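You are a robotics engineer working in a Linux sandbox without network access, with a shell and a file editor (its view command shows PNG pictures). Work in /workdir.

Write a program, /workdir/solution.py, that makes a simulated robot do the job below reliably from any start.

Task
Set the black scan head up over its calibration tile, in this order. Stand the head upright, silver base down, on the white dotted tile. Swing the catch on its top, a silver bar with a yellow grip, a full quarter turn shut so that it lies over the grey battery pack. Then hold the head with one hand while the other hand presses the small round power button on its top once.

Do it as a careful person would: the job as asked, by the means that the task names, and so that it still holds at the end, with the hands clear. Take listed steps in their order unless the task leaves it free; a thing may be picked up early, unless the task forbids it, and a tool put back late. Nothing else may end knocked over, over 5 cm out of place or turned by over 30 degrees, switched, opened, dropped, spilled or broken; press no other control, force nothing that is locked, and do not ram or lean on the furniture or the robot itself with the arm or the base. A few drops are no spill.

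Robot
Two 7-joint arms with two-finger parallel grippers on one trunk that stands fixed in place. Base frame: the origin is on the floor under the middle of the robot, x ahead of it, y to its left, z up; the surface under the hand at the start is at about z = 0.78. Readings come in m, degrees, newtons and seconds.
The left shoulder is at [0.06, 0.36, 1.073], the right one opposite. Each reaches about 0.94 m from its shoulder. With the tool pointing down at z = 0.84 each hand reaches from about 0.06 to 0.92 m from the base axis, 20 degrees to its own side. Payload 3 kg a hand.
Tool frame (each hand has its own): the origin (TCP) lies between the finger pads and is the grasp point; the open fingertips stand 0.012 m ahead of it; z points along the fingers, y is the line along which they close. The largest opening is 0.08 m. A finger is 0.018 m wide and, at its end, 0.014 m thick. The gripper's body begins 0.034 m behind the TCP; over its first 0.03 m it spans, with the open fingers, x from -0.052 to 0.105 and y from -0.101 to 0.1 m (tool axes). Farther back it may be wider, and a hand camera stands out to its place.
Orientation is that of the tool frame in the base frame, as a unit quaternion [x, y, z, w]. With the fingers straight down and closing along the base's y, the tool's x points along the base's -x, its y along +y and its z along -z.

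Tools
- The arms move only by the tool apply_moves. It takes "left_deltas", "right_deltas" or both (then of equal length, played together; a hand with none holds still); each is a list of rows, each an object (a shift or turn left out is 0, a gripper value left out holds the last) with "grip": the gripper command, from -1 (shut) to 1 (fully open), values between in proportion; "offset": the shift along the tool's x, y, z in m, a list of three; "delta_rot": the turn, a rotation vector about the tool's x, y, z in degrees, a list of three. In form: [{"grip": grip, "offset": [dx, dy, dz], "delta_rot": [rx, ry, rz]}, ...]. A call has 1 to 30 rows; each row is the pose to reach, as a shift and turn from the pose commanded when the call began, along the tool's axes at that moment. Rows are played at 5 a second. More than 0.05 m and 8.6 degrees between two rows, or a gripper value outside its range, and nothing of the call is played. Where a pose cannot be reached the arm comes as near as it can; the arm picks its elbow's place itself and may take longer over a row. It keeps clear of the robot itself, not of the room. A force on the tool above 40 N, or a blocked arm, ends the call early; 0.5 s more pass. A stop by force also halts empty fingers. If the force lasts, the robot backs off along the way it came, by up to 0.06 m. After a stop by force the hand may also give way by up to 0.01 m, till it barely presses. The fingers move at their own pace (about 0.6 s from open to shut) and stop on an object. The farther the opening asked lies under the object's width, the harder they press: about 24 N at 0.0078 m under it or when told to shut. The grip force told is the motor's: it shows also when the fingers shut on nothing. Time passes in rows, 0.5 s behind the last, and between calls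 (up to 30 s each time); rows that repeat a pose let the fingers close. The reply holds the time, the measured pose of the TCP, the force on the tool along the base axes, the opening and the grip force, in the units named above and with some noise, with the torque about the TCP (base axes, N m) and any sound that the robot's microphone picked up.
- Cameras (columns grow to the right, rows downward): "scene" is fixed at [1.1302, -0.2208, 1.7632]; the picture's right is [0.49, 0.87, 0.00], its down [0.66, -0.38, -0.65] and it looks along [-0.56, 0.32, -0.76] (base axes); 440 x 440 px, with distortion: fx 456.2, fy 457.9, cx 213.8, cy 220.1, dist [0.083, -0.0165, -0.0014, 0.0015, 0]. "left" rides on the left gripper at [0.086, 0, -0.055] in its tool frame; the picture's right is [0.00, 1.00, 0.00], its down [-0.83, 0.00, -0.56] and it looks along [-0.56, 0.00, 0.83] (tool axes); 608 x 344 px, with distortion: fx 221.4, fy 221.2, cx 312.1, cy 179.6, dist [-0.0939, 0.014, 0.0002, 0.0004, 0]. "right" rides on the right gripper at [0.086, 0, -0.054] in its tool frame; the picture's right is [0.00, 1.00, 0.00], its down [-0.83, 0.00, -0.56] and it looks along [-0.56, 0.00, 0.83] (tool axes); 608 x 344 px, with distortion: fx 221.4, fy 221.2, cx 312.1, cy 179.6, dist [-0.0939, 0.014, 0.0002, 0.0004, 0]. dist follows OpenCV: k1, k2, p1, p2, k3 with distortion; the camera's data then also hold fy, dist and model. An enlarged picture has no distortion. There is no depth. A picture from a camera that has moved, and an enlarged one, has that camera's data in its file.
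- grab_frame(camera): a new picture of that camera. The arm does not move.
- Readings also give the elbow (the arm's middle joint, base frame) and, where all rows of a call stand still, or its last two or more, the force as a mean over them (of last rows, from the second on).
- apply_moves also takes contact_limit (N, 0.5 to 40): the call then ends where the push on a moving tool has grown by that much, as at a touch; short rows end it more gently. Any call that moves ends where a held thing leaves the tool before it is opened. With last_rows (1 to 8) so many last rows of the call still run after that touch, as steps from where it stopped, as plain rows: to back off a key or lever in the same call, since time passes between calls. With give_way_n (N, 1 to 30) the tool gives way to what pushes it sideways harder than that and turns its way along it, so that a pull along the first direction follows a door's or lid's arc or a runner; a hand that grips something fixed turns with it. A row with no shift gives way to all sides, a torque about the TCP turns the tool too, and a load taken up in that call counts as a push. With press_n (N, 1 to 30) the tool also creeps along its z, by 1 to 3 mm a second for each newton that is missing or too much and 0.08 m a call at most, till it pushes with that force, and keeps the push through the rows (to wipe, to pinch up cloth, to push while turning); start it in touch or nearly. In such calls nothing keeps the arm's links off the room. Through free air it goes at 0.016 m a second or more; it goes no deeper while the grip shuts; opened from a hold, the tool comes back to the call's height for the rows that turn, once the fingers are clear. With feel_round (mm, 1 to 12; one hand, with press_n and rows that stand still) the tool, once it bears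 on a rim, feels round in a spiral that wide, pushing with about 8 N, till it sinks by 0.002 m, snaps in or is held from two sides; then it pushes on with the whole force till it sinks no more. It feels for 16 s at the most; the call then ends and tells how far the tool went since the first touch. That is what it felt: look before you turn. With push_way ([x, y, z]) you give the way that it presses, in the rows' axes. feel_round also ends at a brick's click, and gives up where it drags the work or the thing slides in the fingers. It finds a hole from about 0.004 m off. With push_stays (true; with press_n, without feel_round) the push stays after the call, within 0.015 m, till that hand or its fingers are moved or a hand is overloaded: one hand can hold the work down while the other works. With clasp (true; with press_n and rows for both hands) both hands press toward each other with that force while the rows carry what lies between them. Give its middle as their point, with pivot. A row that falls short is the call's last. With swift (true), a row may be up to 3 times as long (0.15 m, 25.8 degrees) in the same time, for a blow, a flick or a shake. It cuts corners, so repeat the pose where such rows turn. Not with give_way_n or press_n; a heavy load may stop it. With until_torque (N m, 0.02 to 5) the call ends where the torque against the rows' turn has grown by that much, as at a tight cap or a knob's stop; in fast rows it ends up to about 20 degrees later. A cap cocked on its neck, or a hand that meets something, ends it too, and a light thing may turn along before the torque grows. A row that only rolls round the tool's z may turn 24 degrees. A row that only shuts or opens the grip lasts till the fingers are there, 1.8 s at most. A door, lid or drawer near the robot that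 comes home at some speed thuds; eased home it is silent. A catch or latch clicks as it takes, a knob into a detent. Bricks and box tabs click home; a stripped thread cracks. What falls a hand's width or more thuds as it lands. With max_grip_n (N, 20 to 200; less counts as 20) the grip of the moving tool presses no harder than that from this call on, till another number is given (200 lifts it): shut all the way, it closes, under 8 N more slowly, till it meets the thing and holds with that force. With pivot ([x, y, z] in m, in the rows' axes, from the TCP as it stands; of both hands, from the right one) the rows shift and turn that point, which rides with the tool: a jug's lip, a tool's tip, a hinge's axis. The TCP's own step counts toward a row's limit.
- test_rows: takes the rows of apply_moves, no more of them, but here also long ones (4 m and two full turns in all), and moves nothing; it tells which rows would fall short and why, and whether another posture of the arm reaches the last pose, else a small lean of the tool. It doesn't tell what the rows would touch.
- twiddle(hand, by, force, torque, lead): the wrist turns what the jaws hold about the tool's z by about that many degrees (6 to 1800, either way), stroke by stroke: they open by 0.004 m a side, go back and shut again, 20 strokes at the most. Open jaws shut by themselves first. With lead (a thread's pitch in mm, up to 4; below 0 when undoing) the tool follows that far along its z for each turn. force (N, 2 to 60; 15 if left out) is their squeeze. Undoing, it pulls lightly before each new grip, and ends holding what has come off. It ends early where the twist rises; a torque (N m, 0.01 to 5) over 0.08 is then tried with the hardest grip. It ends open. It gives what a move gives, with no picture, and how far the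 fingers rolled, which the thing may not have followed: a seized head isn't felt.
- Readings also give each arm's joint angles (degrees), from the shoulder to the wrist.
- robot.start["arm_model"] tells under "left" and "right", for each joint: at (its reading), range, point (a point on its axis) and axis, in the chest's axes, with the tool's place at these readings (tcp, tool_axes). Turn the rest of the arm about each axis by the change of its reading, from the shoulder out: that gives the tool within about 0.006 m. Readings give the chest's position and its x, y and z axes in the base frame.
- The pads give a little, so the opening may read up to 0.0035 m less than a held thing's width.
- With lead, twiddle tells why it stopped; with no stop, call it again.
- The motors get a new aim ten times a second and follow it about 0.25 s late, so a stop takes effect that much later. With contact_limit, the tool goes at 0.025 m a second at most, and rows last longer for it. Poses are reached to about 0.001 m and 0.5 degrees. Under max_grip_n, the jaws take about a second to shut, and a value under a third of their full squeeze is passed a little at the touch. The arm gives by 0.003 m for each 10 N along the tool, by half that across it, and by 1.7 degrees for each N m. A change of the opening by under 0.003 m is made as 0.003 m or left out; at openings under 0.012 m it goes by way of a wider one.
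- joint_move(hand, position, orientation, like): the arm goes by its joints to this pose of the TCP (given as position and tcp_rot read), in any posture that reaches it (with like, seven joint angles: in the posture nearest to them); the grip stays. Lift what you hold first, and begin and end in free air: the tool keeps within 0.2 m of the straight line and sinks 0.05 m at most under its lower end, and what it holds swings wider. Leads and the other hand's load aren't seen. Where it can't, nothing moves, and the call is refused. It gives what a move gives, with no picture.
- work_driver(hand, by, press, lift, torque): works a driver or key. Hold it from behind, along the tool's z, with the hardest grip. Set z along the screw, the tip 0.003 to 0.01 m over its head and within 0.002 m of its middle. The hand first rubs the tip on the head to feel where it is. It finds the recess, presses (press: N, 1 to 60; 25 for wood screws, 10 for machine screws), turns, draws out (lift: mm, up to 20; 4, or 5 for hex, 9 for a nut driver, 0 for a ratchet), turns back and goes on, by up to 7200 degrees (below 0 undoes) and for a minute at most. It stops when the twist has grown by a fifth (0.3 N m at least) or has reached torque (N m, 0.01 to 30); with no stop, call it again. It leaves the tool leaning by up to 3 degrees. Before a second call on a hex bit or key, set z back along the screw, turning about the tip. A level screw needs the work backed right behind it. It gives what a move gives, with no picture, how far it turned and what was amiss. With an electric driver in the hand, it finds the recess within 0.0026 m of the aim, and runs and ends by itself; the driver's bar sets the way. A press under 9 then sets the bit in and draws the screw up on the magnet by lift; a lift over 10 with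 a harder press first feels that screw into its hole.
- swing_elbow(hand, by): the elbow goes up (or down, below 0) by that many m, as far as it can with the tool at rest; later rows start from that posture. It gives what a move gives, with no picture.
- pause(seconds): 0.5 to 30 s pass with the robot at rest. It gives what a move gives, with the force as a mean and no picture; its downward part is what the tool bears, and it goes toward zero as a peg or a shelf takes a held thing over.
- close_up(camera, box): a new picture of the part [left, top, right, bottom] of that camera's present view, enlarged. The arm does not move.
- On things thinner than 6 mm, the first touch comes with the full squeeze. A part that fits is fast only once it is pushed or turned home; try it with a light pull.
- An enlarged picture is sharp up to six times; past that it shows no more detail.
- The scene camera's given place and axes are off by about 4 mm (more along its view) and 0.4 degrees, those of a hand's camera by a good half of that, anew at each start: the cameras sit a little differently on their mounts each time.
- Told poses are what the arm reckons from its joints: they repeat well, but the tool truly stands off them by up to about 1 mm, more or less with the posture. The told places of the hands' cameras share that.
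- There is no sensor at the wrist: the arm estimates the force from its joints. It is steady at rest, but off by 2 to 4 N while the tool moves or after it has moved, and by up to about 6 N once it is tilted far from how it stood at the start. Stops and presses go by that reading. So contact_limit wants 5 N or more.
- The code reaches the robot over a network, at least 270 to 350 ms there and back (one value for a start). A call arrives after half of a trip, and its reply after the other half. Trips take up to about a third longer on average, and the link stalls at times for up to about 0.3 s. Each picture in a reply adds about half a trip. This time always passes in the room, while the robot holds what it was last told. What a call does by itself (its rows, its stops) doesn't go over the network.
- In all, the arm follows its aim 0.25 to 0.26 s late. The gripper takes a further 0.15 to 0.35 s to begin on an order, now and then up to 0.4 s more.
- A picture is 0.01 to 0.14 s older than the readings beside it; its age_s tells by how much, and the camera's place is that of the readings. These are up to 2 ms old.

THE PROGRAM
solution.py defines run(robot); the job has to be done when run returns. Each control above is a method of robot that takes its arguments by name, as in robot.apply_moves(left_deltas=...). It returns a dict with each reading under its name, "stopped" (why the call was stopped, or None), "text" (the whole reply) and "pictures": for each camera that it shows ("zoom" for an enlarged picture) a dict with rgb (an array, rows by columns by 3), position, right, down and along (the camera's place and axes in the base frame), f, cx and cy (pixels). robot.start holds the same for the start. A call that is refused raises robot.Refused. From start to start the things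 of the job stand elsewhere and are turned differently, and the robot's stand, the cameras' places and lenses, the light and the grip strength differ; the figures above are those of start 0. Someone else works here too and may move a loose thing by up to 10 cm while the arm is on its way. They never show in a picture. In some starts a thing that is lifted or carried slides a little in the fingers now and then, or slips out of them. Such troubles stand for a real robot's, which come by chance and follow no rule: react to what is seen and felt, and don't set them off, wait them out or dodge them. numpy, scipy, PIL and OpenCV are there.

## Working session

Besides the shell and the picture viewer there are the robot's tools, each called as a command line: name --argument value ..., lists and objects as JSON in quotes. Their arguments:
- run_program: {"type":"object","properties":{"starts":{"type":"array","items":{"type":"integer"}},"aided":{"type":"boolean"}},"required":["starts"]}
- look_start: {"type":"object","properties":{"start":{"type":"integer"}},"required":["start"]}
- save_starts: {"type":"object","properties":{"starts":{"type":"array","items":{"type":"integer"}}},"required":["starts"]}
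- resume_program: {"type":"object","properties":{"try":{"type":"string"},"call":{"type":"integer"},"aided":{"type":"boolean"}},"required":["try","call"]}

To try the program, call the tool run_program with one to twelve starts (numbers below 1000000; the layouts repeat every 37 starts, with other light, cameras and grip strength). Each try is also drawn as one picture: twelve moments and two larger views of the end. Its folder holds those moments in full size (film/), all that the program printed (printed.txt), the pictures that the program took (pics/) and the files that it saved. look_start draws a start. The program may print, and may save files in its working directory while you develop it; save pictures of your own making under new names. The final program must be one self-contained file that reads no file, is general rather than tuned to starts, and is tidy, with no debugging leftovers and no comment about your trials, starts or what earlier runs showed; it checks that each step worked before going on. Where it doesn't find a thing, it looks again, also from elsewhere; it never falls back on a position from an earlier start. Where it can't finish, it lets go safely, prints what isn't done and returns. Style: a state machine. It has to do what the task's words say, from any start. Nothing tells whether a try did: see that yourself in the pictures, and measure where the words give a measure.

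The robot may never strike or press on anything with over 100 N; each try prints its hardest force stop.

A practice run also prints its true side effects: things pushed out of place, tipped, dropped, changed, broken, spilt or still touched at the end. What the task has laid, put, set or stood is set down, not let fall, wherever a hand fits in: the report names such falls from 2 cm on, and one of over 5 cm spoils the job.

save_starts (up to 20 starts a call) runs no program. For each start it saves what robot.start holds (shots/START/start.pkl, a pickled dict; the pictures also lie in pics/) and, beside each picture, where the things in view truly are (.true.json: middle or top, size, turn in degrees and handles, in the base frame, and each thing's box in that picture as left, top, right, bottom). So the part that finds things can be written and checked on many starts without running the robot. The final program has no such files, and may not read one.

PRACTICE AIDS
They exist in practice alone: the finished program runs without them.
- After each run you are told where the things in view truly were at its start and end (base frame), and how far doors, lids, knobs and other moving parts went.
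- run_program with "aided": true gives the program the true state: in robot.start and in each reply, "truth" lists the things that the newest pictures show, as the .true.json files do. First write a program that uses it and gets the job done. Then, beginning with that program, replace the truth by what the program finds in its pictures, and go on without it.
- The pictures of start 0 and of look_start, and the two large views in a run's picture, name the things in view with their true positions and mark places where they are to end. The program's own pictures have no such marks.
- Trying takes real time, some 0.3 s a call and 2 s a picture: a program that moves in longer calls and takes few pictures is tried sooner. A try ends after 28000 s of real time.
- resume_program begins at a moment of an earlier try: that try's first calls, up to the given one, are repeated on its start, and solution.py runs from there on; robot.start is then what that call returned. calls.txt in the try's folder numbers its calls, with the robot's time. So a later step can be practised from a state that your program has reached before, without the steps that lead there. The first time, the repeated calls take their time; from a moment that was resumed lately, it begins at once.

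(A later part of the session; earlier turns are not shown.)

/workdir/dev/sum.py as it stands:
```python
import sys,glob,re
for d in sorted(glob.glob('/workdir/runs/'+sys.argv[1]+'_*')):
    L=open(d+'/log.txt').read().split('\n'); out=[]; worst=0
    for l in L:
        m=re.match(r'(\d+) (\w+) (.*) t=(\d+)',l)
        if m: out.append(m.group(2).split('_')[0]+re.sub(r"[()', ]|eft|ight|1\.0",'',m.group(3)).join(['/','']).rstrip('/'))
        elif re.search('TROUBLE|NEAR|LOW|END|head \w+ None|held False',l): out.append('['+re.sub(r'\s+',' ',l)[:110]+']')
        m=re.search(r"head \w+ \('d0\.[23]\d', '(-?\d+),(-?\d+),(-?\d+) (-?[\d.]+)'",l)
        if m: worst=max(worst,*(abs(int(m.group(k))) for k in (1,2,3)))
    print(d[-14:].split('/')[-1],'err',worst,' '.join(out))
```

```bash
cd /workdir && cat src/e_hands.py src/e_z_eyes.py
```

```text
# ---------------------------------------------------------------- moving the hands

class Hands:
    """Moves the hands, and keeps what they were last told and what they last read."""

    def __init__(self, robot):
        self.robot, self.reply = robot, robot.start
        self.aim = {hand: self.pose(hand) for hand in HANDS}
        self.clicks = 0

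    def read(self, hand, name):
        return self.reply[f"{hand}_{name}"]

    def pose(self, hand):
        return pose(self.read(hand, "position"), Rotation.from_quat(self.read(hand, "tcp_rot")).as_matrix())

    def holds_body(self, hand):
        return abs(self.read(hand, "opening") - BODY_WIDTH) < 5 * MM and self.read(hand, "grip_force") > 8

    def is_aloft(self, hand):
        return self.pose(hand)[2, 3] > ALOFT_Z - 0.04

    def rows(self, hand, poses):
        changes = [inverse(self.aim[hand]) @ step for step in poses]
        return [{"offset": change[:3, 3].tolist(),
                 "delta_rot": Rotation.from_matrix(change[:3, :3]).as_rotvec(degrees=True).tolist()}
                for change in changes]

    def play(self, hand, steps, grip=None, **options):
        """Play poses as rows; tells whether a touch or the like stopped them."""
        for first in range(0, len(steps), 30):
            part = steps[first:first + 30]
            rows = [row if grip is None else {**row, "grip": grip} for row in self.rows(hand, part)]
            self.reply = self.robot.apply_moves(**{f"{hand}_deltas": rows}, **options)
            self.clicks += sum(line.startswith("heard") and "click" in line for line in self.reply["text"].splitlines())
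            stopped = bool(self.reply["stopped"])
            astray = stopped or "press_n" in options or "out of reach" in self.reply["text"]
            self.aim[hand] = self.pose(hand) if astray else part[-1]
            if stopped:
                return True
        return False

    def feel(self, hand, poses, speed=0.2, **options):
        """Go through the poses; tells whether the hand was stopped on the way."""
        return self.play(hand, in_steps(self.aim[hand], poses, speed / 5, min(8, 70 * speed)), **options)

    def go(self, hand, poses, speed=0.2, **options):
        """Go through the poses, which must succeed."""
        if self.feel(hand, poses, speed, **options):
            raise Trouble(f"the {hand} hand was stopped: {self.reply['stopped']}")
        if np.linalg.norm(self.pose(hand)[:3, 3] - poses[-1][:3, 3]) > 0.015:
            self.aim[hand] = self.pose(hand)
            raise Trouble(f"the {hand} hand fell short")

    def edge_up(self, hand, frame):
        """Go the last bit to a pose slowly, ready to stop at a touch."""
        if self.feel(hand, [frame], contact_limit=8) and np.linalg.norm(self.aim[hand][:3, 3] - frame[:3, 3]) > 4 * MM:
            raise Trouble(f"the {hand} hand met something on its way")

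    def test(self, hand, poses):
        verdict = self.robot.test_rows(**{f"{hand}_deltas": self.rows(hand, poses[:30])})["text"]
        if "every row is in reach" not in verdict:
            raise Trouble(f"the {hand} arm cannot go that way: {verdict}")

    def grip(self, hand, value, **options):
        self.play(hand, [self.aim[hand]] * 2, value, **options)
        return self.read(hand, "opening")

    def swing(self, hand, frame, posture):
        """Go by the joints, which is safe only high above the bench."""
        if not self.is_aloft(hand):
            raise Trouble(f"the {hand} hand is too low to swing")
        try:
            self.reply = self.robot.joint_move(hand=hand, position=frame[:3, 3].tolist(), like=posture.tolist(),
                                               orientation=Rotation.from_matrix(frame[:3, :3]).as_quat().tolist())
        except self.robot.Refused as refusal:
            raise Trouble(f"the {hand} arm cannot swing there: {refusal}")
        self.aim[hand] = self.pose(hand)
        if self.reply["stopped"]:
            raise Trouble(f"the {hand} arm was stopped: {self.reply['stopped']}")

# ---------------------------------------------------------------- looking

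@dataclass
class Sighting:
    """A thing's pose and how far off the camera was; for the head, also its catch and its display."""
    pose: np.ndarray
    distance: float
    angle: float = None
    lit: bool = None


class Eyes:
    """Finds the head and the tile in the cameras' pictures."""

    def __init__(self, robot, hands):
        self.robot = robot
        self.errors = {hand: mount_error(View(robot.start["pictures"][hand]), hands.pose(hand)) for hand in HANDS}

    def view(self, camera, reply=None):
        """A new picture, or the one in a reply."""
        picture = (reply or self.robot.grab_frame(camera=camera))["pictures"][camera]
        return View(picture, self.errors.get(camera, np.zeros(3)) @ View(picture).axes)

    def closer(self, camera, view, point, radius):
        """A view that is fine enough round the point, or None if that is out of sight."""
        box = view.box(point, radius)
        if box is None:
            return None
        if view.grain(point) < 1.1 * MM:
            return view
        return View(self.robot.close_up(camera=camera, box=box)["pictures"]["zoom"], view.shift)

    def head(self, camera, view, area, expected, angle, heights=(BENCH_Z, BENCH_Z + TILE_HEIGHT)):
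        """Look for the head where it is expected, if anywhere, and then in an area (centre, radius)."""
        guesses = [guess for score, guess in guess_heads(view, *area, np.mean(heights))[:3] if score > 0.45]
        for guess in guesses if expected is None else [expected, *guesses]:
            close = self.closer(camera, view, placed(guess, [0, 0, 0.15]), 0.11)
            for _ in range(2 if close else 0):
                guess, share = standing_head(close, guess, angle, heights)
                seen = catch_angle(close, guess, angle) if share > 0.3 else None
                if seen is None:
                    break
                if share > 0.85:
                    return Sighting(guess, close.distance(guess), seen, display_lit(close, guess, seen))
                angle = seen
        return None

    def tile(self, camera, view, area, expected):
        """Look for the tile in an area, and then where it is expected, if anywhere."""
        guesses = [guess for score, guess in guess_tiles(view, *area, False)[:2] if score > 0.5]
        if expected is not None and all(apart(expected, guess) > 0.02 for guess in guesses):
            guesses.append(expected)
        for guess in guesses:
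            close = self.closer(camera, view, placed(guess, [0, 0, TILE_HEIGHT]), 0.1)
            fine = close and guess_tiles(close, guess[:3, 3], 0.025, True)
            if fine:
                tile, share = fit_tile(close, fine[0][1])
                if share > 0.7:
                    return Sighting(tile, close.distance(tile))
        return None
```

```bash
cd /workdir && cat src/f_job.py; cat dev/log.py
```

```text
# ---------------------------------------------------------------- the job

class Job:
    """The state machine. Each state does one step, looks at the result and returns the next state."""
    MAX_STATES, MAX_TROUBLES = 80, 10

    def __init__(self, robot):
        self.robot, self.hands = robot, Hands(robot)
        self.eyes = Eyes(robot, self.hands)
        self.arms = {hand: Arm(hand, robot.start) for hand in HANDS}
        self.planner = self.plan = self.way = self.carrier = self.grip = None
        self.head = self.tile = self.home = None
        self.angle, self.tile_distance = 90.0, np.inf
        self.head_known = self.tile_known = self.tile_touched = False
        self.lit = self.lit_before_press = None
        self.latched = self.pressed = False

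    def run(self):
        state, troubles = self.survey, 0
        for _ in range(self.MAX_STATES):
            try:
                self.way = None
                state = state()
            except (Trouble, self.robot.Refused) as trouble:
                print(f"{state.__name__}: {trouble}")
                troubles += 1
                if self.way:
                    self.planner.failures.append(self.way)
                state = self.recover if troubles < self.MAX_TROUBLES else None
            if state is None:
                break
        self.leave()

    # ------------------------------------------------------------ what is known

    def on_tile(self):
        return self.head[2, 3] > BENCH_Z + TILE_HEIGHT / 2 and tilt_of(self.head) < LEANING

    def stands_well(self):
        return self.on_tile() and apart(self.head, self.tile) < 0.015

    def note_head(self, seen):
        """Take a sighting of the head in. Its catch counts as shut only once it has been turned home."""
        self.head, self.head_known = seen.pose, True
        if seen.distance < CLOSE and self.tile is not None and self.on_tile():
            self.tile_known = apart(self.head, self.tile) < TILE_HALF
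        self.latched = self.latched and seen.angle < NEARLY_SHUT
        self.angle = 0.0 if self.latched else max(seen.angle, 2.0)
        self.lit = self.lit if seen.lit is None else seen.lit
        if self.lit_before_press is not None and self.lit != self.lit_before_press:
            self.pressed = True

    def note_tile(self, seen):
        """Take a sighting of the tile in, unless a nearer one still holds. Tells whether it has moved."""
        shifted = self.tile_known and apart(seen.pose, self.tile) > 0.008 + 0.012 * (seen.distance + self.tile_distance)
        if shifted or not self.tile_known or seen.distance < self.tile_distance:
            self.tile, self.tile_distance, self.tile_known = seen.pose, seen.distance, True
            if not self.tile_touched:
                self.home = self.tile
        return shifted

    def sight_head(self, hand):
        """Look at the head from close by; it must be about where it was thought to be."""
        thought = self.head
        seen = self.eyes.head(hand, self.eyes.view(hand), (thought[:3, 3], 0.15), thought, self.angle)
        if seen is None:
            self.head_known = False
            raise Trouble("the head is not to be seen where it should be")
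        self.note_head(seen)
        change = inverse(thought) @ self.head
        if np.hypot(*change[:2, 3]) > 0.025 or abs(change[2, 3]) > 0.01 or abs(yaw_of(change)) > 8:
            raise Trouble("the head stands elsewhere than it was thought to")

    def tile_has_moved(self, cameras):
        """Look for the tile with one camera after the other; None if none sees it."""
        for camera in cameras:
            seen = self.eyes.tile(camera, self.eyes.view(camera), (self.tile[:3, 3], 0.15), self.tile)
            if seen:
                return self.note_tile(seen)
        return None

    # ------------------------------------------------------------ parts of steps

    def make_room(self, way):
        """Swing the other hand to where it is clear of the way and watches the tile."""
        other = other_than(way.hand)
        parking = self.planner.park(other, self.tile, way)
        if parking and abs(parking.poses[0] - self.hands.aim[other]).max() > 0.1:
            self.hands.swing(other, parking.poses[0], parking.posture)

    def rest(self, hand):
        """Swing the hand high up to its own side, unless it is still at work."""
        if self.hands.is_aloft(hand):
            way = self.arms[hand].rest()
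            self.hands.swing(hand, way.poses[0], way.posture)

    def begin(self, way):
        """Bring the hand to the start of its way, and have the robot test the rest."""
        if self.hands.is_aloft(other_than(way.hand)):
            self.make_room(way)
        self.way = way
        self.hands.swing(way.hand, way.poses[0], way.posture)
        self.hands.test(way.hand, way.poses[1:])
        return way.hand

    def take_hold(self, hand, look, grip):
        """Come to the head, looking twice on the way, and shut the fingers on its body."""
        self.hands.go(hand, [look], grip=1)
        self.sight_head(hand)
        self.hands.go(hand, [backed(self.head @ grip, 0.05)], 0.12)
        self.sight_head(hand)
        self.head_known = False
        self.hands.go(hand, [backed(self.head @ grip, 0.045)], 0.05)
        self.hands.edge_up(hand, self.head @ grip)
        self.hands.grip(hand, -1)
        self.check_hold(hand)

    def check_hold(self, hand):
        if not self.hands.holds_body(hand):
            raise Trouble("the head is not in the fingers")

    def regard_grip(self, hand):
        """See how the carried head hangs in the fingers. Gives the hand's pose in the frame of the righted head."""
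        self.check_hold(hand)
        now = self.hands.pose(hand)
        head = held_head(self.eyes.view(hand), now @ inverse(self.grip), self.angle)
        if head is not None:
            self.grip = inverse(head) @ now
        return inverse(righted(now @ inverse(self.grip))) @ now

    def convey(self, hand, heads):
        """Carry the head through the poses as it hangs; to right it in the air would make it slide."""
        hanging = self.regard_grip(hand)
        if self.grip[2, 3] > HIGHEST_GRIP:
            raise Trouble("the head is sliding out of the fingers")
        self.hands.go(hand, [head @ hanging for head in heads[1:]], 0.08)

    def near_tile(self, hand, heads):
        """Carry the head through the poses to short of the tile, and back out of its way if it has been moved."""
        self.convey(hand, heads)
        shifted = self.tile_has_moved([hand, other_than(hand), "scene"])
        if shifted is None:
            self.rest(other_than(hand))
            shifted = self.tile_has_moved(["scene", other_than(hand)])
        if shifted:
            self.plan, back, hanging = None, heads[::-1], self.regard_grip(hand)
            while len(back) > 1 and apart(back[-2], self.tile) > 0.14:
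                back.pop()
            self.hands.go(hand, [head @ hanging for head in back], 0.08)
            raise Trouble("the tile has been moved")

    def lower(self, hand):
        """Go down until the carried head's weight is borne from below."""
        hands = self.hands
        hands.feel(hand, [at_height(hands.aim[hand], BENCH_Z + CARRY_GRIP[2, 3] - 0.006)], 0.02, contact_limit=10)
        hands.feel(hand, [raised(hands.aim[hand], -0.002)], 0.02)

    def set_down(self, hand):
        """Lower the carried head, right it on the edge that lands first, and open the fingers."""
        self.lower(hand)
        self.regard_grip(hand)
        head = self.hands.aim[hand] @ inverse(self.grip)
        if tilt_of(head) > 2.5:
            self.hands.feel(hand, [righted(head) @ self.grip], 0.03)
            self.lower(hand)
        self.hands.grip(hand, 1)

    def draw_out(self, hand, aside=0.0):
        """Draw the carrier's open fingers out from under the catch, and rise if nothing hangs on them."""
        hands = self.hands
        axes = level(yaw=yaw_of(hands.aim[hand] @ inverse(CARRY_GRIP)))
        for _ in range(3):
            hands.feel(hand, [moved(hands.aim[hand], placed(axes, [0.03, -aside, 0]))], contact_limit=7)
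            low = hands.aim[hand]
            if not hands.feel(hand, [moved(low, placed(axes, [0.03, 0, 0.06]))], contact_limit=7):
                self.carrier = None
                return
            hands.feel(hand, [low], 0.05)
        raise Trouble(f"the {hand} hand is caught on the head")

    def let_go(self, hand):
        """Put down what the hand holds, and take the hand up and away."""
        hands = self.hands
        if hands.aim[hand][2, 3] < ABOVE_HEAD - 0.02:
            if hand == self.carrier and hands.holds_body(hand):
                self.set_down(hand)
                self.draw_out(hand)
            elif hand == self.carrier:
                hands.grip(hand, 1)
                self.draw_out(hand, 0.008)
            else:
                if hands.read(hand, "opening") > 0.003:
                    hands.grip(hand, 1)
                back = -hands.aim[hand][:3, 2] * [1, 1, 0]
                back *= 0.06 / max(np.linalg.norm(back), 0.5)
                hands.feel(hand, [moved(hands.aim[hand], back + [0, 0, 0.035])], 0.08)
            hands.feel(hand, [over(hands.aim[hand])], 0.08)
        self.carrier = None
        if not hands.is_aloft(hand):
            hands.feel(hand, [self.arms[hand].aloft(hands.aim[hand])], grip=1)

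    def vantages(self):
        """Pictures from where the cameras are, then from more and more places over the bench."""
        unmoved = self.robot.start if self.hands.reply is self.robot.start else None
        yield [(camera, self.eyes.view(camera, unmoved)) for camera in (*HANDS, "scene")]
        for reach, outward in ((0.36, -20), (0.55, -15), (0.4, 20), (0.25, -45)):
            for hand, arm in self.arms.items():
                heading = outward * np.sign(arm.shoulder[1])
                frame = tool(arm.shoulder + reach * unit(heading) + [0, 0, 0.2], heading, 95, False)
                way = arm.way([frame], [], BOLD)
                if way:
                    self.hands.swing(hand, frame, way.posture)
            yield [(camera, self.eyes.view(camera)) for camera in (*HANDS, "scene")]

    # ------------------------------------------------------------ states

    def survey(self):
        """Find the tile and the head. The tile cannot be seen while the head stands on it."""
        all_views, tile_seen = [], False
        for views in self.vantages():
            all_views += views
            for camera, view in views:
                if not (tile_seen and camera == "scene"):
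                    seen = self.eyes.tile(camera, view, WORK_AREA, None)
                    tile_seen = tile_seen or bool(seen)
                    if seen:
                        self.note_tile(seen)
            heights = (BENCH_Z,) if tile_seen else (BENCH_Z, BENCH_Z + TILE_HEIGHT)
            for camera, view in views:
                if not self.head_known:
                    seen = self.eyes.head(camera, view, WORK_AREA, self.head, self.angle, heights)
                    if seen:
                        self.note_head(seen)
            if self.head_known and self.tile is not None and (tile_seen or apart(self.head, self.tile) < 0.15):
                self.planner = self.planner or Planner(self.arms, Bench(all_views, self.head, self.tile))
                return self.decide if self.tile_known else self.uncover_tile
        print("Not found:", "the tile" if self.head_known else "the head, standing upright")
        return None

    def decide(self):
        """Choose the next step from how things stand."""
        planner = self.planner
        if not (planner and self.head_known and self.tile_known):
            self.plan = self.plan if self.tile_known else None
            return self.survey
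        if self.stands_well():
            if self.latched and self.pressed:
                return self.push_tile if apart(self.tile, self.home) > LEEWAY + 0.005 else None
            if planner.will_do(self.tile, self.home, self.head, self.angle):
                return self.press_button if self.latched else self.shut_catch
            self.plan = None
        self.plan = (self.plan and planner.keep_to(self.plan, self.head, self.tile)
                     or planner.choose(self.head, self.tile, self.home, self.angle))
        if self.plan is None:
            print("The arms cannot reach the head and the tile as the job needs.")
            return None
        steps = {"carry": self.carry_head, "slide": self.slide_head, "drag": self.drag_tile}
        return steps[self.plan.way.choice["step"]]

    def uncover_tile(self):
        """Take the head well away when the tile is hidden and its place is in doubt."""
        self.plan = self.planner.aside(self.head, self.tile)
        return self.plan and self.carry_head

    def carry_head(self):
        """Lift the head a little, and stand it on the tile or at a stop on the bench."""
        way, hands = self.plan.way, self.hands
        hand, goal = self.begin(way), way.choice["goal"]
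        on_tile = goal[2, 3] > BENCH_Z + TILE_HEIGHT / 2
        place = inverse(self.tile) @ goal
        self.take_hold(hand, way.poses[1], CARRY_GRIP)
        self.carrier, self.grip = hand, CARRY_GRIP
        start, end = at_height(level(*self.head[:3, 3], yaw_of(self.head)), CARRY_Z), at_height(goal, CARRY_Z)
        turn = way.choice["turn"] + wrap(yaw_of(end) - yaw_of(start) - way.choice["turn"])
        hands.go(hand, [raised(hands.aim[hand], CARRY_Z - self.head[2, 3])], 0.05)
        if on_tile and not self.on_tile():
            share = max(1 - 0.19 / max(apart(start, end), MM), 0)
            short = level(*(start[:3, 3] * (1 - share) + end[:3, 3] * share), yaw_of(start) + turn * share)
            self.near_tile(hand, glide(start, short, turn * share))
            start, end, turn = short, at_height(self.tile @ place, CARRY_Z), turn * (1 - share)
        self.convey(hand, glide(start, end, turn))
        hands.go(hand, [end @ self.regard_grip(hand)], 0.05)
        self.head = at_height(end, goal[2, 3])
        self.tile_known &= not on_tile
        self.set_down(hand)
        self.draw_out(hand)
        hands.go(hand, [backed(self.head @ CARRY_GRIP, 0.12)], 0.1)
        return self.review(way)

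    def slide_head(self):
        """Draw the head over the bench by its pack end, when its button end is out of reach."""
        way, hands = self.plan.way, self.hands
        hand, goal, grip = self.begin(way), way.choice["goal"], way.choice["grip"]
        self.take_hold(hand, way.poses[1], grip)
        hands.go(hand, [frame @ grip for frame in glide(self.head, goal)[1:]], 0.05)
        hands.grip(hand, 1)
        self.head = goal
        hands.go(hand, way.poses[-3:-1], 0.1)
        return self.review(way)

    def drag_tile(self):
        """Draw the bare tile closer under the fingertips."""
        way, hands = self.plan.way, self.hands
        hand, goal, touch = self.begin(way), way.choice["goal"], way.choice["touch"]
        hands.go(hand, [way.poses[1]], grip=0.3)
        shifted = self.tile_has_moved([hand])
        self.tile_known = shifted is not None
        if shifted is not False:
            self.plan = None
            raise Trouble("the tile lies elsewhere than it was thought to")
        hands.go(hand, [raised(self.tile @ touch, 0.03)], 0.12)
        if not hands.feel(hand, [raised(self.tile @ touch, -0.008)], 0.02, contact_limit=7):
            self.tile_known = False
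            raise Trouble("the fingers did not meet the tile")
        self.tile_known, self.tile_touched = False, True
        down = {"press_n": 15, "push_way": (-hands.aim[hand][2, :3]).tolist()}
        hands.play(hand, [hands.aim[hand]] * 4, **down)
        track = [at_height(frame @ touch, hands.aim[hand][2, 3]) for frame in glide(self.tile, goal)]
        hands.go(hand, track, 0.05, **down)
        self.tile = goal
        hands.go(hand, [raised(hands.aim[hand], 0.025)], 0.05)
        hands.go(hand, [way.poses[-2]], grip=1)
        if self.tile_has_moved([hand]) is None:
            raise Trouble("the tile is not to be seen after it was drawn")
        hands.go(hand, [way.poses[-1]])
        return self.decide

    def shut_catch(self):
        """Take the yellow grip between the fingers and turn it about the catch's pivot."""
        way, hands = self.planner.catch(self.head, self.angle, BOLD), self.hands
        hand = self.begin(way)
        hands.go(hand, [way.poses[1]], grip=-0.2)
        self.sight_head(hand)
        _, *turning, away = catch_poses(self.head, self.angle, way.choice["grip"])
        self.head_known = False
        hands.go(hand, [backed(turning[0], 0.03)], 0.12)
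        hands.edge_up(hand, turning[0])
        if not 0.004 < hands.grip(hand, -1) < 0.014:
            raise Trouble("the catch's grip is not in the fingers")
        clicks = hands.clicks
        hands.go(hand, turning[1:], 0.06)
        hands.grip(hand, -0.2)
        self.latched = hands.clicks > clicks or self.angle < NEARLY_SHUT
        hands.go(hand, [away], 0.1)
        return self.review(way)

    def press_button(self):
        """Hold the head by its pack end, and press the button with the other hand's fingertips."""
        _, hold, press = self.planner.press(self.head, BOLD)
        hands, holder = self.hands, self.begin(hold)
        self.take_hold(holder, hold.poses[1], hold.choice["grip"])
        if self.latched and self.stands_well() and not self.pressed:
            presser = self.begin(press)
            wait, hover, pressed = press_poses(self.head, press.choice["press"])
            hands.go(presser, [wait], grip=-1)
            hands.go(presser, [hover], 0.08)
            self.check_hold(holder)
            self.lit_before_press, clicks = self.lit, hands.clicks
            for push in (10, 7):
                if not self.pressed:
                    hands.feel(presser, [pressed], 0.0075, contact_limit=push)
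                    self.pressed = hands.clicks > clicks
            hands.go(presser, [hover, wait, press.poses[-1]], 0.12)
            hands.grip(presser, 1)
            self.make_room(hold)
        hands.grip(holder, 1)
        hands.go(holder, hold_poses(self.head, hold.choice["grip"])[1::-1], 0.1)
        return self.review(hold)

    def push_tile(self):
        """Push the tile back to where it lay, with the head on it."""
        way, hands = self.planner.push(self.tile, self.home, self.head, BOLD), self.hands
        if way is None:
            return None
        hand = self.begin(way)
        hands.go(hand, way.poses[1:3], 0.12, grip=0.5)
        hands.edge_up(hand, way.poses[3])
        riding, self.head_known = inverse(self.head) @ self.tile, False
        hands.go(hand, way.poses[4:8], 0.04)
        shove = way.choice["goal"] @ inverse(way.choice["side"])
        self.tile, self.head = shove @ self.tile, shove @ self.head
        hands.go(hand, way.poses[8:], 0.12)
        if self.survey() is None:
            return None
        if self.on_tile():
            self.tile, self.tile_known = self.head @ riding, True
        return self.decide

    def review(self, way):
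        """See what a step has done to the head, and rise."""
        self.sight_head(way.hand)
        self.hands.go(way.hand, way.poses[-1:], grip=1)
        return self.decide

    def recover(self):
        """Get the hands clear after trouble, and go on from what is known or can be seen."""
        for hand in sorted((hand for hand in HANDS if not self.hands.is_aloft(hand)), key=self.hands.holds_body):
            self.rest(other_than(hand))
            self.let_go(hand)
        return self.decide

    def leave(self):
        """Let go of everything and tell what is not done."""
        try:
            self.recover()
        except (Trouble, self.robot.Refused) as trouble:
            print(f"The hands may not be clear: {trouble}")
        stands = self.head_known and self.tile is not None and self.stands_well()
        in_place = not self.tile_touched or (apart(self.tile, self.home) < 0.05
                                             and abs(wrap(yaw_of(self.tile) - yaw_of(self.home))) < 30)
        for done, what in ((stands, "the head stands on the tile"), (self.latched, "the catch is shut"),
                           (self.pressed, "the power button was pressed"), (in_place, "the tile is in its place")):
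            print("Done:" if done else "NOT done:", what)


def run(robot):
    Job(robot).run()


# ---- dev logging (aided runs only)
import pickle, time
class _Spy:
    def __init__(s,robot): s.r=robot; s.T={}; s.start=robot.start; s.Refused=robot.Refused; s.n=0; s.pics=[]; s.calls=0; s.eat(robot.start)
    def eat(s,r):
        for t in r.get('truth',[]): s.T[t['name']]=t
        if r.get('pictures') and r is not s.start:
            s.n+=1; pickle.dump(r,open('p%03d.pkl'%s.calls,'wb'))
        return r
    def __getattr__(s,n):
        def f(**k):
            s.calls+=1; r=s.eat(getattr(s.r,n)(**k)); s.watch(n,k,r); return r
        return f
    def watch(s,n,k,r):
        if 'left_joint angles' not in r or n=='test_rows': return
        J=s.J; s.raw.write('%d %s %s stopped=%s\n'%(s.calls,n,{a:(len(b) if a.endswith('deltas') else b) for a,b in k.items() if a not in('position','orientation','push_way','like')},r['stopped']))
        for h in HANDS:
            if h+'_deltas' in k or k.get('hand')==h:
                s.raw.write('    %s\n'%[(a,r[h+'_'+a]) for a in ('position','ft_force','opening','grip_force','joint angles')]+''.join('    '+l+'\n' for l in r['text'].splitlines() if l.startswith('heard'))); s.raw.flush()
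                arm=J.arms[h]; T=np.eye(4); F=[]
                for j in range(7):
                    R=Rotation.from_rotvec(arm.axes[j]*np.radians(r[h+'_joint angles'][j]-arm.at[j])).as_matrix(); T=T@pose(arm.points[j]-R@arm.points[j],R); F.append(T)
                e=placed(F[3],arm.elbow); B=np.c_[e+FOREARM_BALLS[:,:2]@[placed(F[4],arm.wrist)-e,F[4][:3,:3]@arm.axes[5]],FOREARM_BALLS[:,2]]
                if J.head is not None and not J.carrier and J.head_known and gap_to_head(B,J.head)<0.03: s.L('  NEAR forearm',h,'%.3f'%gap_to_head(B,J.head))
                if (B[:,2]-B[:,3]).min()<.85: s.L('  LOW forearm',h,'%.3f'%(B[:,2]-B[:,3]).min())
    def H(s):
        h=s.T['black scan head']; return level(*h['centre'][:2],h['foot_top_z'][0],h['yaw'])@level(-.0025)
    def U(s):
        t=s.T['calibration tile']; return level(*t['centre'][:2],.78,t['yaw'])
def _e(A,B):
    D=inverse(B)@A; return '%.0f,%.0f,%.0f %.1f'%(*(D[:3,3]*1e3),yaw_of(D))
def run(robot):
    S=_Spy(robot); aided='truth' in robot.start; log=open('log.txt','w'); t0=time.time()
    def L(*a): print(S.calls,*a,file=log,flush=True)
    J=Job(S); S.J=J; S.L=L; S.raw=open('raw.txt','w'); eh,et=J.eyes.head,J.eyes.tile
    def head(c,*a):
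        r=eh(c,*a); L('  head',c,r and ('d%.2f'%r.distance,_e(r.pose,S.H()) if aided else r.pose[:3,3].round(3),'tilt %.0f'%tilt_of(r.pose),r.angle,r.lit),aided and (S.T['black scan head']['tilt'],S.T['pack catch lever']['now'])); return r
    def tile(c,*a):
        r=et(c,*a); L('  tile',c,r and ('d%.2f'%r.distance,_e(r.pose,S.U()) if aided else r.pose[:3,3].round(3))); return r
    J.eyes.head,J.eyes.tile=head,tile
    rg=J.regard_grip
    def regard(h):
        g=J.grip; r=rg(h); H=J.hands.pose(h)@inverse(J.grip); L('  held',J.grip is not g,(J.grip[:3,3]*1e3).round(1),'tilt %.1f'%tilt_of(H),aided and (_e(H@pose((0,0,.088))@pose((0,0,0),H[:3,:3].T@level(yaw=yaw_of(H))[:3,:3])@pose((0,0,-.088)),S.H()),S.T['black scan head']['tilt']),J.hands.read(h,'grip_force')); return r
    J.regard_grip=regard
    def wrapstate(n):
        f=getattr(J,n)
        def g():
            if n!='decide': L(n,(J.plan.way.hand,J.plan.care) if J.plan and n[:4] in('carr','slid','drag') else '','t=%.0f real %.0f'%(J.hands.reply['clock'],time.time()-t0))
            try: return f()
            except Trouble as e: L('  TROUBLE',e); raise
        g.__name__=n; setattr(J,n,g)
    for n in 'survey decide carry_head slide_head drag_tile shut_catch press_button push_tile recover'.split(): wrapstate(n)
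    J.run()
    if aided: L('END head-tile',_e(S.H(),S.U()),'tile-home',_e(S.U(),J.home),'real %.0f'%(time.time()-t0))
```

```bash
cd /workdir && python3 dev/sum.py 032 2>/dev/null; ls runs/032_start251; cut -c1-220 runs/032_start251/log.txt | head -90
```

```text
032_start224 err 0 survey carry/l drag/l carry/l shut press push survey recover
032_start225 err 0 survey carry/l drag/l carry/l shut press push survey recover
032_start226 err 0 survey slide/r drag/l carry/r shut press push [98 LOW forearm left 0.850] [99 LOW forearm left 0.850] survey recover
032_start227 err 0 survey carry/l0.25 [16 TROUBLE the left hand was stopped: stopped in row 6 (left hand): the held thing left the tool; the commande] recover survey carry/l0.25 drag/l0.25 [68 TROUBLE the left hand fell short] recover survey drag/l drag/l drag/l carry/l shut press push survey recover
032_start238 err 0 survey [3 head left None False] drag/l drag/l carry/r shut press push survey recover
032_start242 err 0 survey slide/l0.6 drag/r0.6 [26 LOW forearm right 0.837] [27 LOW forearm right 0.834] [28 LOW forearm right 0.844] carry/l0.6 shut press push survey [119 head left None False] recover
032_start243 err 0 survey drag/l carry/r shut press push survey recover
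032_start245 err 0 survey slide/l drag/l carry/r shut press push survey recover
032_start251 err 0 survey drag/l drag/l carry/l shut carry/l carry/l [109 TROUBLE the left arm cannot go that way: left hand would fall short: row 13, 14, 15, 16, 17, 18, 19, 20 (r] recover carry/l [111 TROUBLE the left arm cannot go that way: left hand would fall short: row 13, 14, 15, 16, 17, 18, 19, 20 (r] recover carry/r [122 TROUBLE the right hand was stopped: stopped in row 3 (right hand): the held thing left the tool; the comma] recover survey carry/r carry/l [164 TROUBLE the left arm cannot go that way: left hand would fall short: row 13, 14, 15, 16, 17, 18, 19, 20 (r] recover carry/l [166 TROUBLE the left arm cannot go that way: left hand would fall short: row 13, 14, 15, 16, 17, 18, 19, 20 (r] recover carry/r carry/l [196 TROUBLE the left arm cannot go that way: left hand would fall short: row 13, 14, 15, 16, 17, 18, 19, 20 (r] recover carry/l [198 TROUBLE the left arm cannot go that way: left hand would fall short: row 13, 14, 15, 16, 17, 18, 19, 20 (r] recover carry/r carry/l [225 TROUBLE the left arm cannot go that way: left hand would fall short: row 13, 14, 15, 16, 17, 18, 19, 20 (r] recover carry/l [227 TROUBLE the left arm cannot go that way: left hand would fall short: row 13, 14, 15, 16, 17, 18, 19, 20 (r] recover carry/r carry/l [254 TROUBLE the left arm cannot go that way: left hand would fall short: row 13, 14, 15, 16, 17, 18, 19, 20 (r] recover
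032_start253 err 0 survey [5 head left None False] [6 head right None False] carry/l drag/l carry/l shut press push survey recover
032_start254 err 0 survey carry/r drag/l drag/l carry/l shut press push survey recover
032_start258 err 0 survey drag/r carry/l shut press push survey [101 head left None False] recover
calls.txt
film
film.png
log.txt
p001.pkl
p002.pkl
p003.pkl
p008.pkl
p009.pkl
p016.pkl
p017.pkl
p023.pkl
p024.pkl
p031.pkl
p032.pkl
p038.pkl
p040.pkl
p045.pkl
p047.pkl
p048.pkl
p049.pkl
p050.pkl
p051.pkl
p052.pkl
p053.pkl
p055.pkl
p059.pkl
p067.pkl
p073.pkl
p080.pkl
p085.pkl
p087.pkl
p092.pkl
p094.pkl
p098.pkl
p106.pkl
p116.pkl
p118.pkl
p129.pkl
p130.pkl
p131.pkl
p132.pkl
p133.pkl
p134.pkl
p139.pkl
p141.pkl
p146.pkl
p148.pkl
p152.pkl
p160.pkl
p171.pkl
p173.pkl
p178.pkl
p180.pkl
p184.pkl
p192.pkl
p203.pkl
p205.pkl
p210.pkl
p212.pkl
p216.pkl
p221.pkl
p232.pkl
p234.pkl
p239.pkl
p241.pkl
p245.pkl
p250.pkl
pics
printed.txt
raw.txt
solution.py
0 survey  t=0 real 0
1   tile left ('d0.77', array([0.922, 0.215, 0.78 ]))
2   tile right ('d0.93', array([0.924, 0.213, 0.78 ]))
3   head left ('d0.59', array([ 0.386, -0.113,  0.78 ]), 'tilt 0', 82.0, True) False
3 drag_tile ('left', 1.0) t=0 real 7
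9   tile left ('d0.34', array([0.918, 0.211, 0.78 ]))
17   tile left ('d0.34', array([0.752, 0.274, 0.78 ]))
18 drag_tile ('left', 1.0) t=32 real 33
24   tile left ('d0.32', array([0.753, 0.273, 0.78 ]))
32   tile left ('d0.31', array([0.728, 0.293, 0.78 ]))
33 carry_head ('left', 1.0) t=60 real 58
38   head left ('d0.32', array([ 0.384, -0.115,  0.78 ]), 'tilt 0', 90.0, True) False
40   head left ('d0.26', array([ 0.384, -0.114,  0.78 ]), 'tilt 0', 86.0, True) False
45   held True [ 10.9  -0.6 132.6] tilt 4.7 False 23.7
47   tile left None
50   tile right None
52   tile scene ('d1.17', array([0.728, 0.296, 0.78 ]))
53   held True [ 11.5  -0.3 131.6] tilt 5.0 False 23.9
55   held True [ 11.   -0.4 132. ] tilt 6.6 False 23.7
59   held True [ 10.7  -0.2 132. ] tilt 6.4 False 23.9
67   head left ('d0.32', array([0.727, 0.293, 0.796]), 'tilt 0', 90.0, True) False
68 shut_catch  t=114 real 131
73   head left ('d0.36', array([0.728, 0.294, 0.796]), 'tilt 0', 90.0, True) False
80   head left ('d0.36', array([0.728, 0.292, 0.796]), 'tilt 0', 0.0, True) False
81 carry_head ('left', 1.0) t=139 real 158
85   head left ('d0.32', array([0.728, 0.294, 0.796]), 'tilt 0', 0.0, True) False
87   head left ('d0.26', array([0.728, 0.294, 0.796]), 'tilt 0', 0.0, True) False
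92   held True [  7.4  -0.6 126.5] tilt 3.5 False 19.4
94   held True [  9.4  -0.8 131.5] tilt 4.2 False 23.8
98   held True [  9.3  -0.7 131.8] tilt 4.4 False 23.8
106   head left ('d0.32', array([0.667, 0.113, 0.78 ]), 'tilt 0', 0.0, True) False
107 carry_head ('left', 1.0) t=182 real 211
109   TROUBLE the left arm cannot go that way: left hand would fall short: row 13, 14, 15, 16, 17, 18, 19, 20 (row 13: joint 2, 7 at its end (1 is at the shoulder); short by 0.006 m and 98.0 degrees; another posture of t
109 recover  t=184 real 214
109 carry_head ('left', 1.0) t=184 real 214
111   TROUBLE the left arm cannot go that way: left hand would fall short: row 13, 14, 15, 16, 17, 18, 19, 20 (row 13: joint 2, 7 at its end (1 is at the shoulder); short by 0.006 m and 98.0 degrees; another posture of t
111 recover  t=185 real 216
111 carry_head ('right', 1.0) t=185 real 217
116   head right ('d0.32', array([0.669, 0.113, 0.78 ]), 'tilt 0', 2.0, True) False
118   head right ('d0.26', array([0.668, 0.113, 0.78 ]), 'tilt 0', 0.0, True) False
122   TROUBLE the right hand was stopped: stopped in row 3 (right hand): the held thing left the tool; the commanded pose is now the measured one
122 recover  t=206 real 236
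128 survey  t=218 real 247
132   tile left ('d0.80', array([0.729, 0.297, 0.78 ]))
133   tile right ('d0.55', array([0.731, 0.294, 0.78 ]))
134   head left ('d0.82', array([0.663, 0.116, 0.78 ]), 'tilt 0', 0.0, True) False
134 carry_head ('right', 1.0) t=218 real 255
139   head right ('d0.32', array([0.663, 0.113, 0.78 ]), 'tilt 0', 0.0, True) False
141   head right ('d0.26', array([0.663, 0.113, 0.78 ]), 'tilt 0', 0.0, True) False
146   held True [ 10.4  -0.6 130. ] tilt 3.0 False 23.9
148   held True [ 9.9e+00 -1.0e-01  1.3e+02] tilt 2.9 False 23.4
152   held True [  9.8  -0.3 129.6] tilt 2.9 False 24.1
160   head right ('d0.32', array([0.603, 0.114, 0.78 ]), 'tilt 0', 2.0, True) False
161 carry_head ('left', 1.0) t=264 real 303
164   TROUBLE the left arm cannot go that way: left hand would fall short: row 13, 14, 15, 16, 17, 18, 19, 20 (row 13: joint 2, 7 at its end (1 is at the shoulder); short by 0.007 m and 97.0 degrees; another posture of t
164 recover  t=270 real 309
164 carry_head ('left', 1.0) t=270 real 309
166   TROUBLE the left arm cannot go that way: left hand would fall short: row 13, 14, 15, 16, 17, 18, 19, 20 (row 13: joint 2, 7 at its end (1 is at the shoulder); short by 0.006 m and 97.0 degrees; another posture of t
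166 recover  t=272 real 311
166 carry_head ('right', 1.0) t=272 real 311
171   head right ('d0.32', array([0.603, 0.114, 0.78 ]), 'tilt 0', 0.0, True) False
173   head right ('d0.26', array([0.603, 0.114, 0.78 ]), 'tilt 0', 2.0, True) False
178   held True [ 1.040e+01 -1.000e-01  1.298e+02] tilt 2.9 False 23.3
180   held True [  9.9  -0.6 129.4] tilt 3.1 False 24.0
184   held True [ 1.010e+01 -1.000e-01  1.294e+02] tilt 3.0 False 23.9
192   head right ('d0.32', array([0.543, 0.057, 0.78 ]), 'tilt 0', 0.0, True) False
193 carry_head ('left', 1.0) t=316 real 357
196   TROUBLE the left arm cannot go that way: left hand would fall short: row 13, 14, 15, 16, 17, 18, 19, 20 (row 13: joint 2, 7 at its end (1 is at the shoulder); short by 0.009 m and 94.0 degrees; another posture of t
196 recover  t=323 real 364
196 carry_head ('left', 1.0) t=323 real 364
198   TROUBLE the left arm cannot go that way: left hand would fall short: row 13, 14, 15, 16, 17, 18, 19, 20 (row 13: joint 2, 7 at its end (1 is at the shoulder); short by 0.009 m and 94.0 degrees; another posture of t
198 recover  t=324 real 366
198 carry_head ('right', 1.0) t=324 real 366
203   head right ('d0.32', array([0.543, 0.057, 0.78 ]), 'tilt 0', 0.0, True) False
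205   head right ('d0.26', array([0.543, 0.056, 0.78 ]), 'tilt 0', 0.0, True) False
210   held True [ 1.030e+01 -1.000e-01  1.281e+02] tilt 2.0 False 24.1
212   held True [ 10.5  -0.4 127.8] tilt 2.4 False 24.1
216   held True [ 10.3  -0.4 128.3] tilt 2.3 False 23.7
221   head right ('d0.32', array([ 0.543, -0.004,  0.78 ]), 'tilt 0', 2.0, True) False
222 carry_head ('left', 1.0) t=365 real 408
225   TROUBLE the left arm cannot go that way: left hand would fall short: row 13, 14, 15, 16, 17, 18, 19, 20 (row 13: joint 2, 7 at its end (1 is at the shoulder); short by 0.009 m and 93.0 degrees; another posture of t
225 recover  t=372 real 414
225 carry_head ('left', 1.0) t=372 real 414
227   TROUBLE the left arm cannot go that way: left hand would fall short: row 13, 14, 15, 16, 17, 18, 19, 20 (row 13: joint 2, 7 at its end (1 is at the shoulder); short by 0.01 m and 93.0 degrees; another posture of th
227 recover  t=374 real 416
227 carry_head ('right', 1.0) t=374 real 417
232   head right ('d0.32', array([ 0.543, -0.004,  0.78 ]), 'tilt 0', 0.0, True) False
234   head right ('d0.26', array([ 0.542, -0.003,  0.78 ]), 'tilt 0', 2.0, True) False
239   held True [9.900e+00 1.000e-01 1.286e+02] tilt 1.9 False 24.6
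241   held True [ 9.700e+00 -1.000e-01  1.283e+02] tilt 1.9 False 24.1
```

View /workdir/runs/032_start251/film.png

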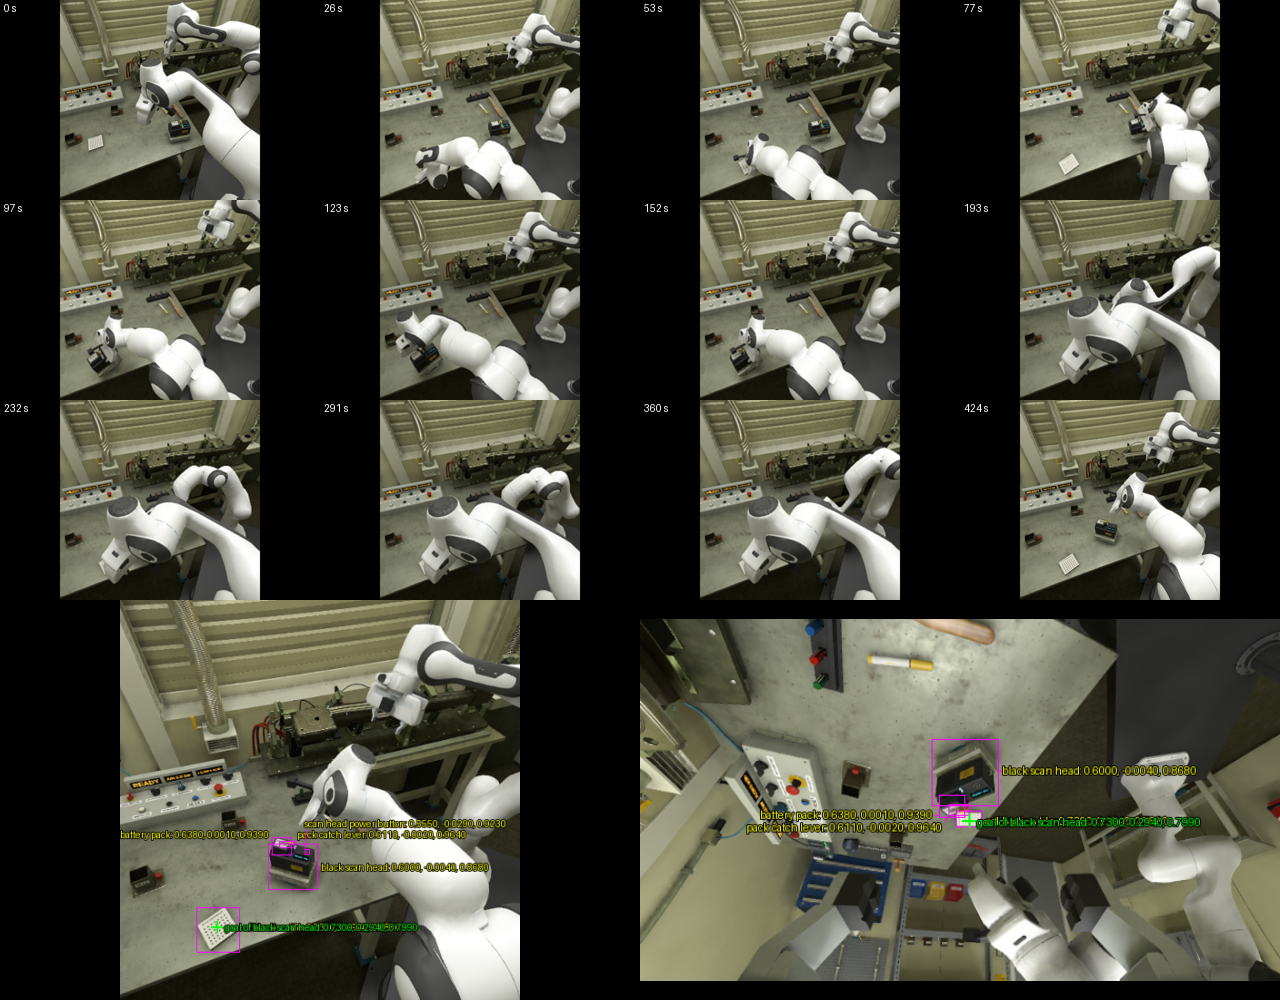

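```bash
cd /workdir && ls dev; cat dev/plans.sh; cat dev/ed.py; cat dev/t_plan*.py 2>/dev/null | head -80; nproc
```

```text
base.py
build.sh
cat.py
ed.py
ex1.py
ex10.py
ex11.py
ex2.py
ex20.py
ex21.py
ex22.py
ex3.py
ex4.py
ex5.py
ex6.py
ex7.py
ex8.py
ex9.py
fault.py
faults.sh
force_turn.py
hist.py
l0.png
lib.py
log.py
mc_lib.py
moves.py
ortho.py
plans.sh
raw.py
s0.png
s1.png
s2.png
sheet.py
sum.py
summ.py
t_bench.py
t_bench2.py
t_close.py
t_coarse.py
t_diag.py
t_dist.py
t_fine.py
t_fing.py
t_fk.py
t_force.py
t_hang.py
t_heads.py
t_ik.py
t_mc.py
t_mn.py
t_over.py
t_plan.py
t_res.py
t_speck.py
t_tile.py
t_why.py
v.png
v1.png
v1.py
v2.py
v3.py
cd /workdir; seq 0 ${1:-36} | OMP_NUM_THREADS=1 OPENBLAS_NUM_THREADS=1 xargs -P 2 -n 5 python3 dev/t_plan.py | sort -n | tr -d "[]'," | sed 's/ True//'
def sub(f,a,b):
    f='/workdir/'+f; s=open(f).read(); assert s.count(a)==1,(f,s.count(a),a); open(f,'w').write(s.replace(a,b))
def between(f,a,b,new):
    f='/workdir/'+f; s=open(f).read(); i=s.index(a); j=s.index(b,i) if b else len(s); open(f,'w').write(s[:i]+new+s[j:])
exec(open('/workdir/dev/lib.py').read())
for i in map(int,sys.argv[1:]):
    s=start(i); H,T=truth(i); home=T; P=Planner({h:Arm(h,s) for h in HANDS},Bench([(c,View(p)) for c,p in s['pictures'].items()],H,T)); t=time.time(); out=[]
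    p=P.choose(H,T,T,90); t=time.time()-t
    if not p: print(i,'NO PLAN',t); continue
    c=p.cost; care=p.care
    while p:
        w=p.way; g=w.choice['goal']; o=T if w.choice['step']=='drag' else H
        out.append('%s/%s %.2f %d'%(w.choice['step'],w.hand[0],apart(o,g),w.choice.get('turn',wrap(yaw_of(g)-yaw_of(o)))))
        if w.choice['step']=='drag': T=g.copy()
        else: H=g
        if H[2,3]>0.79: break
        p=P.keep_to(p,H,T)
    print(i,'c%.1f'%c,care,out,P.will_do(T,home,H,90),'%.1fs'%t,flush=True)
2
```

save_starts --starts '[251,227]'

```text
shots/251: start.pkl, pics/000_scene.true.json, pics/000_right.true.json, pics/000_left.true.json
shots/227: start.pkl, pics/000_scene.true.json, pics/000_right.true.json, pics/000_left.true.json
```

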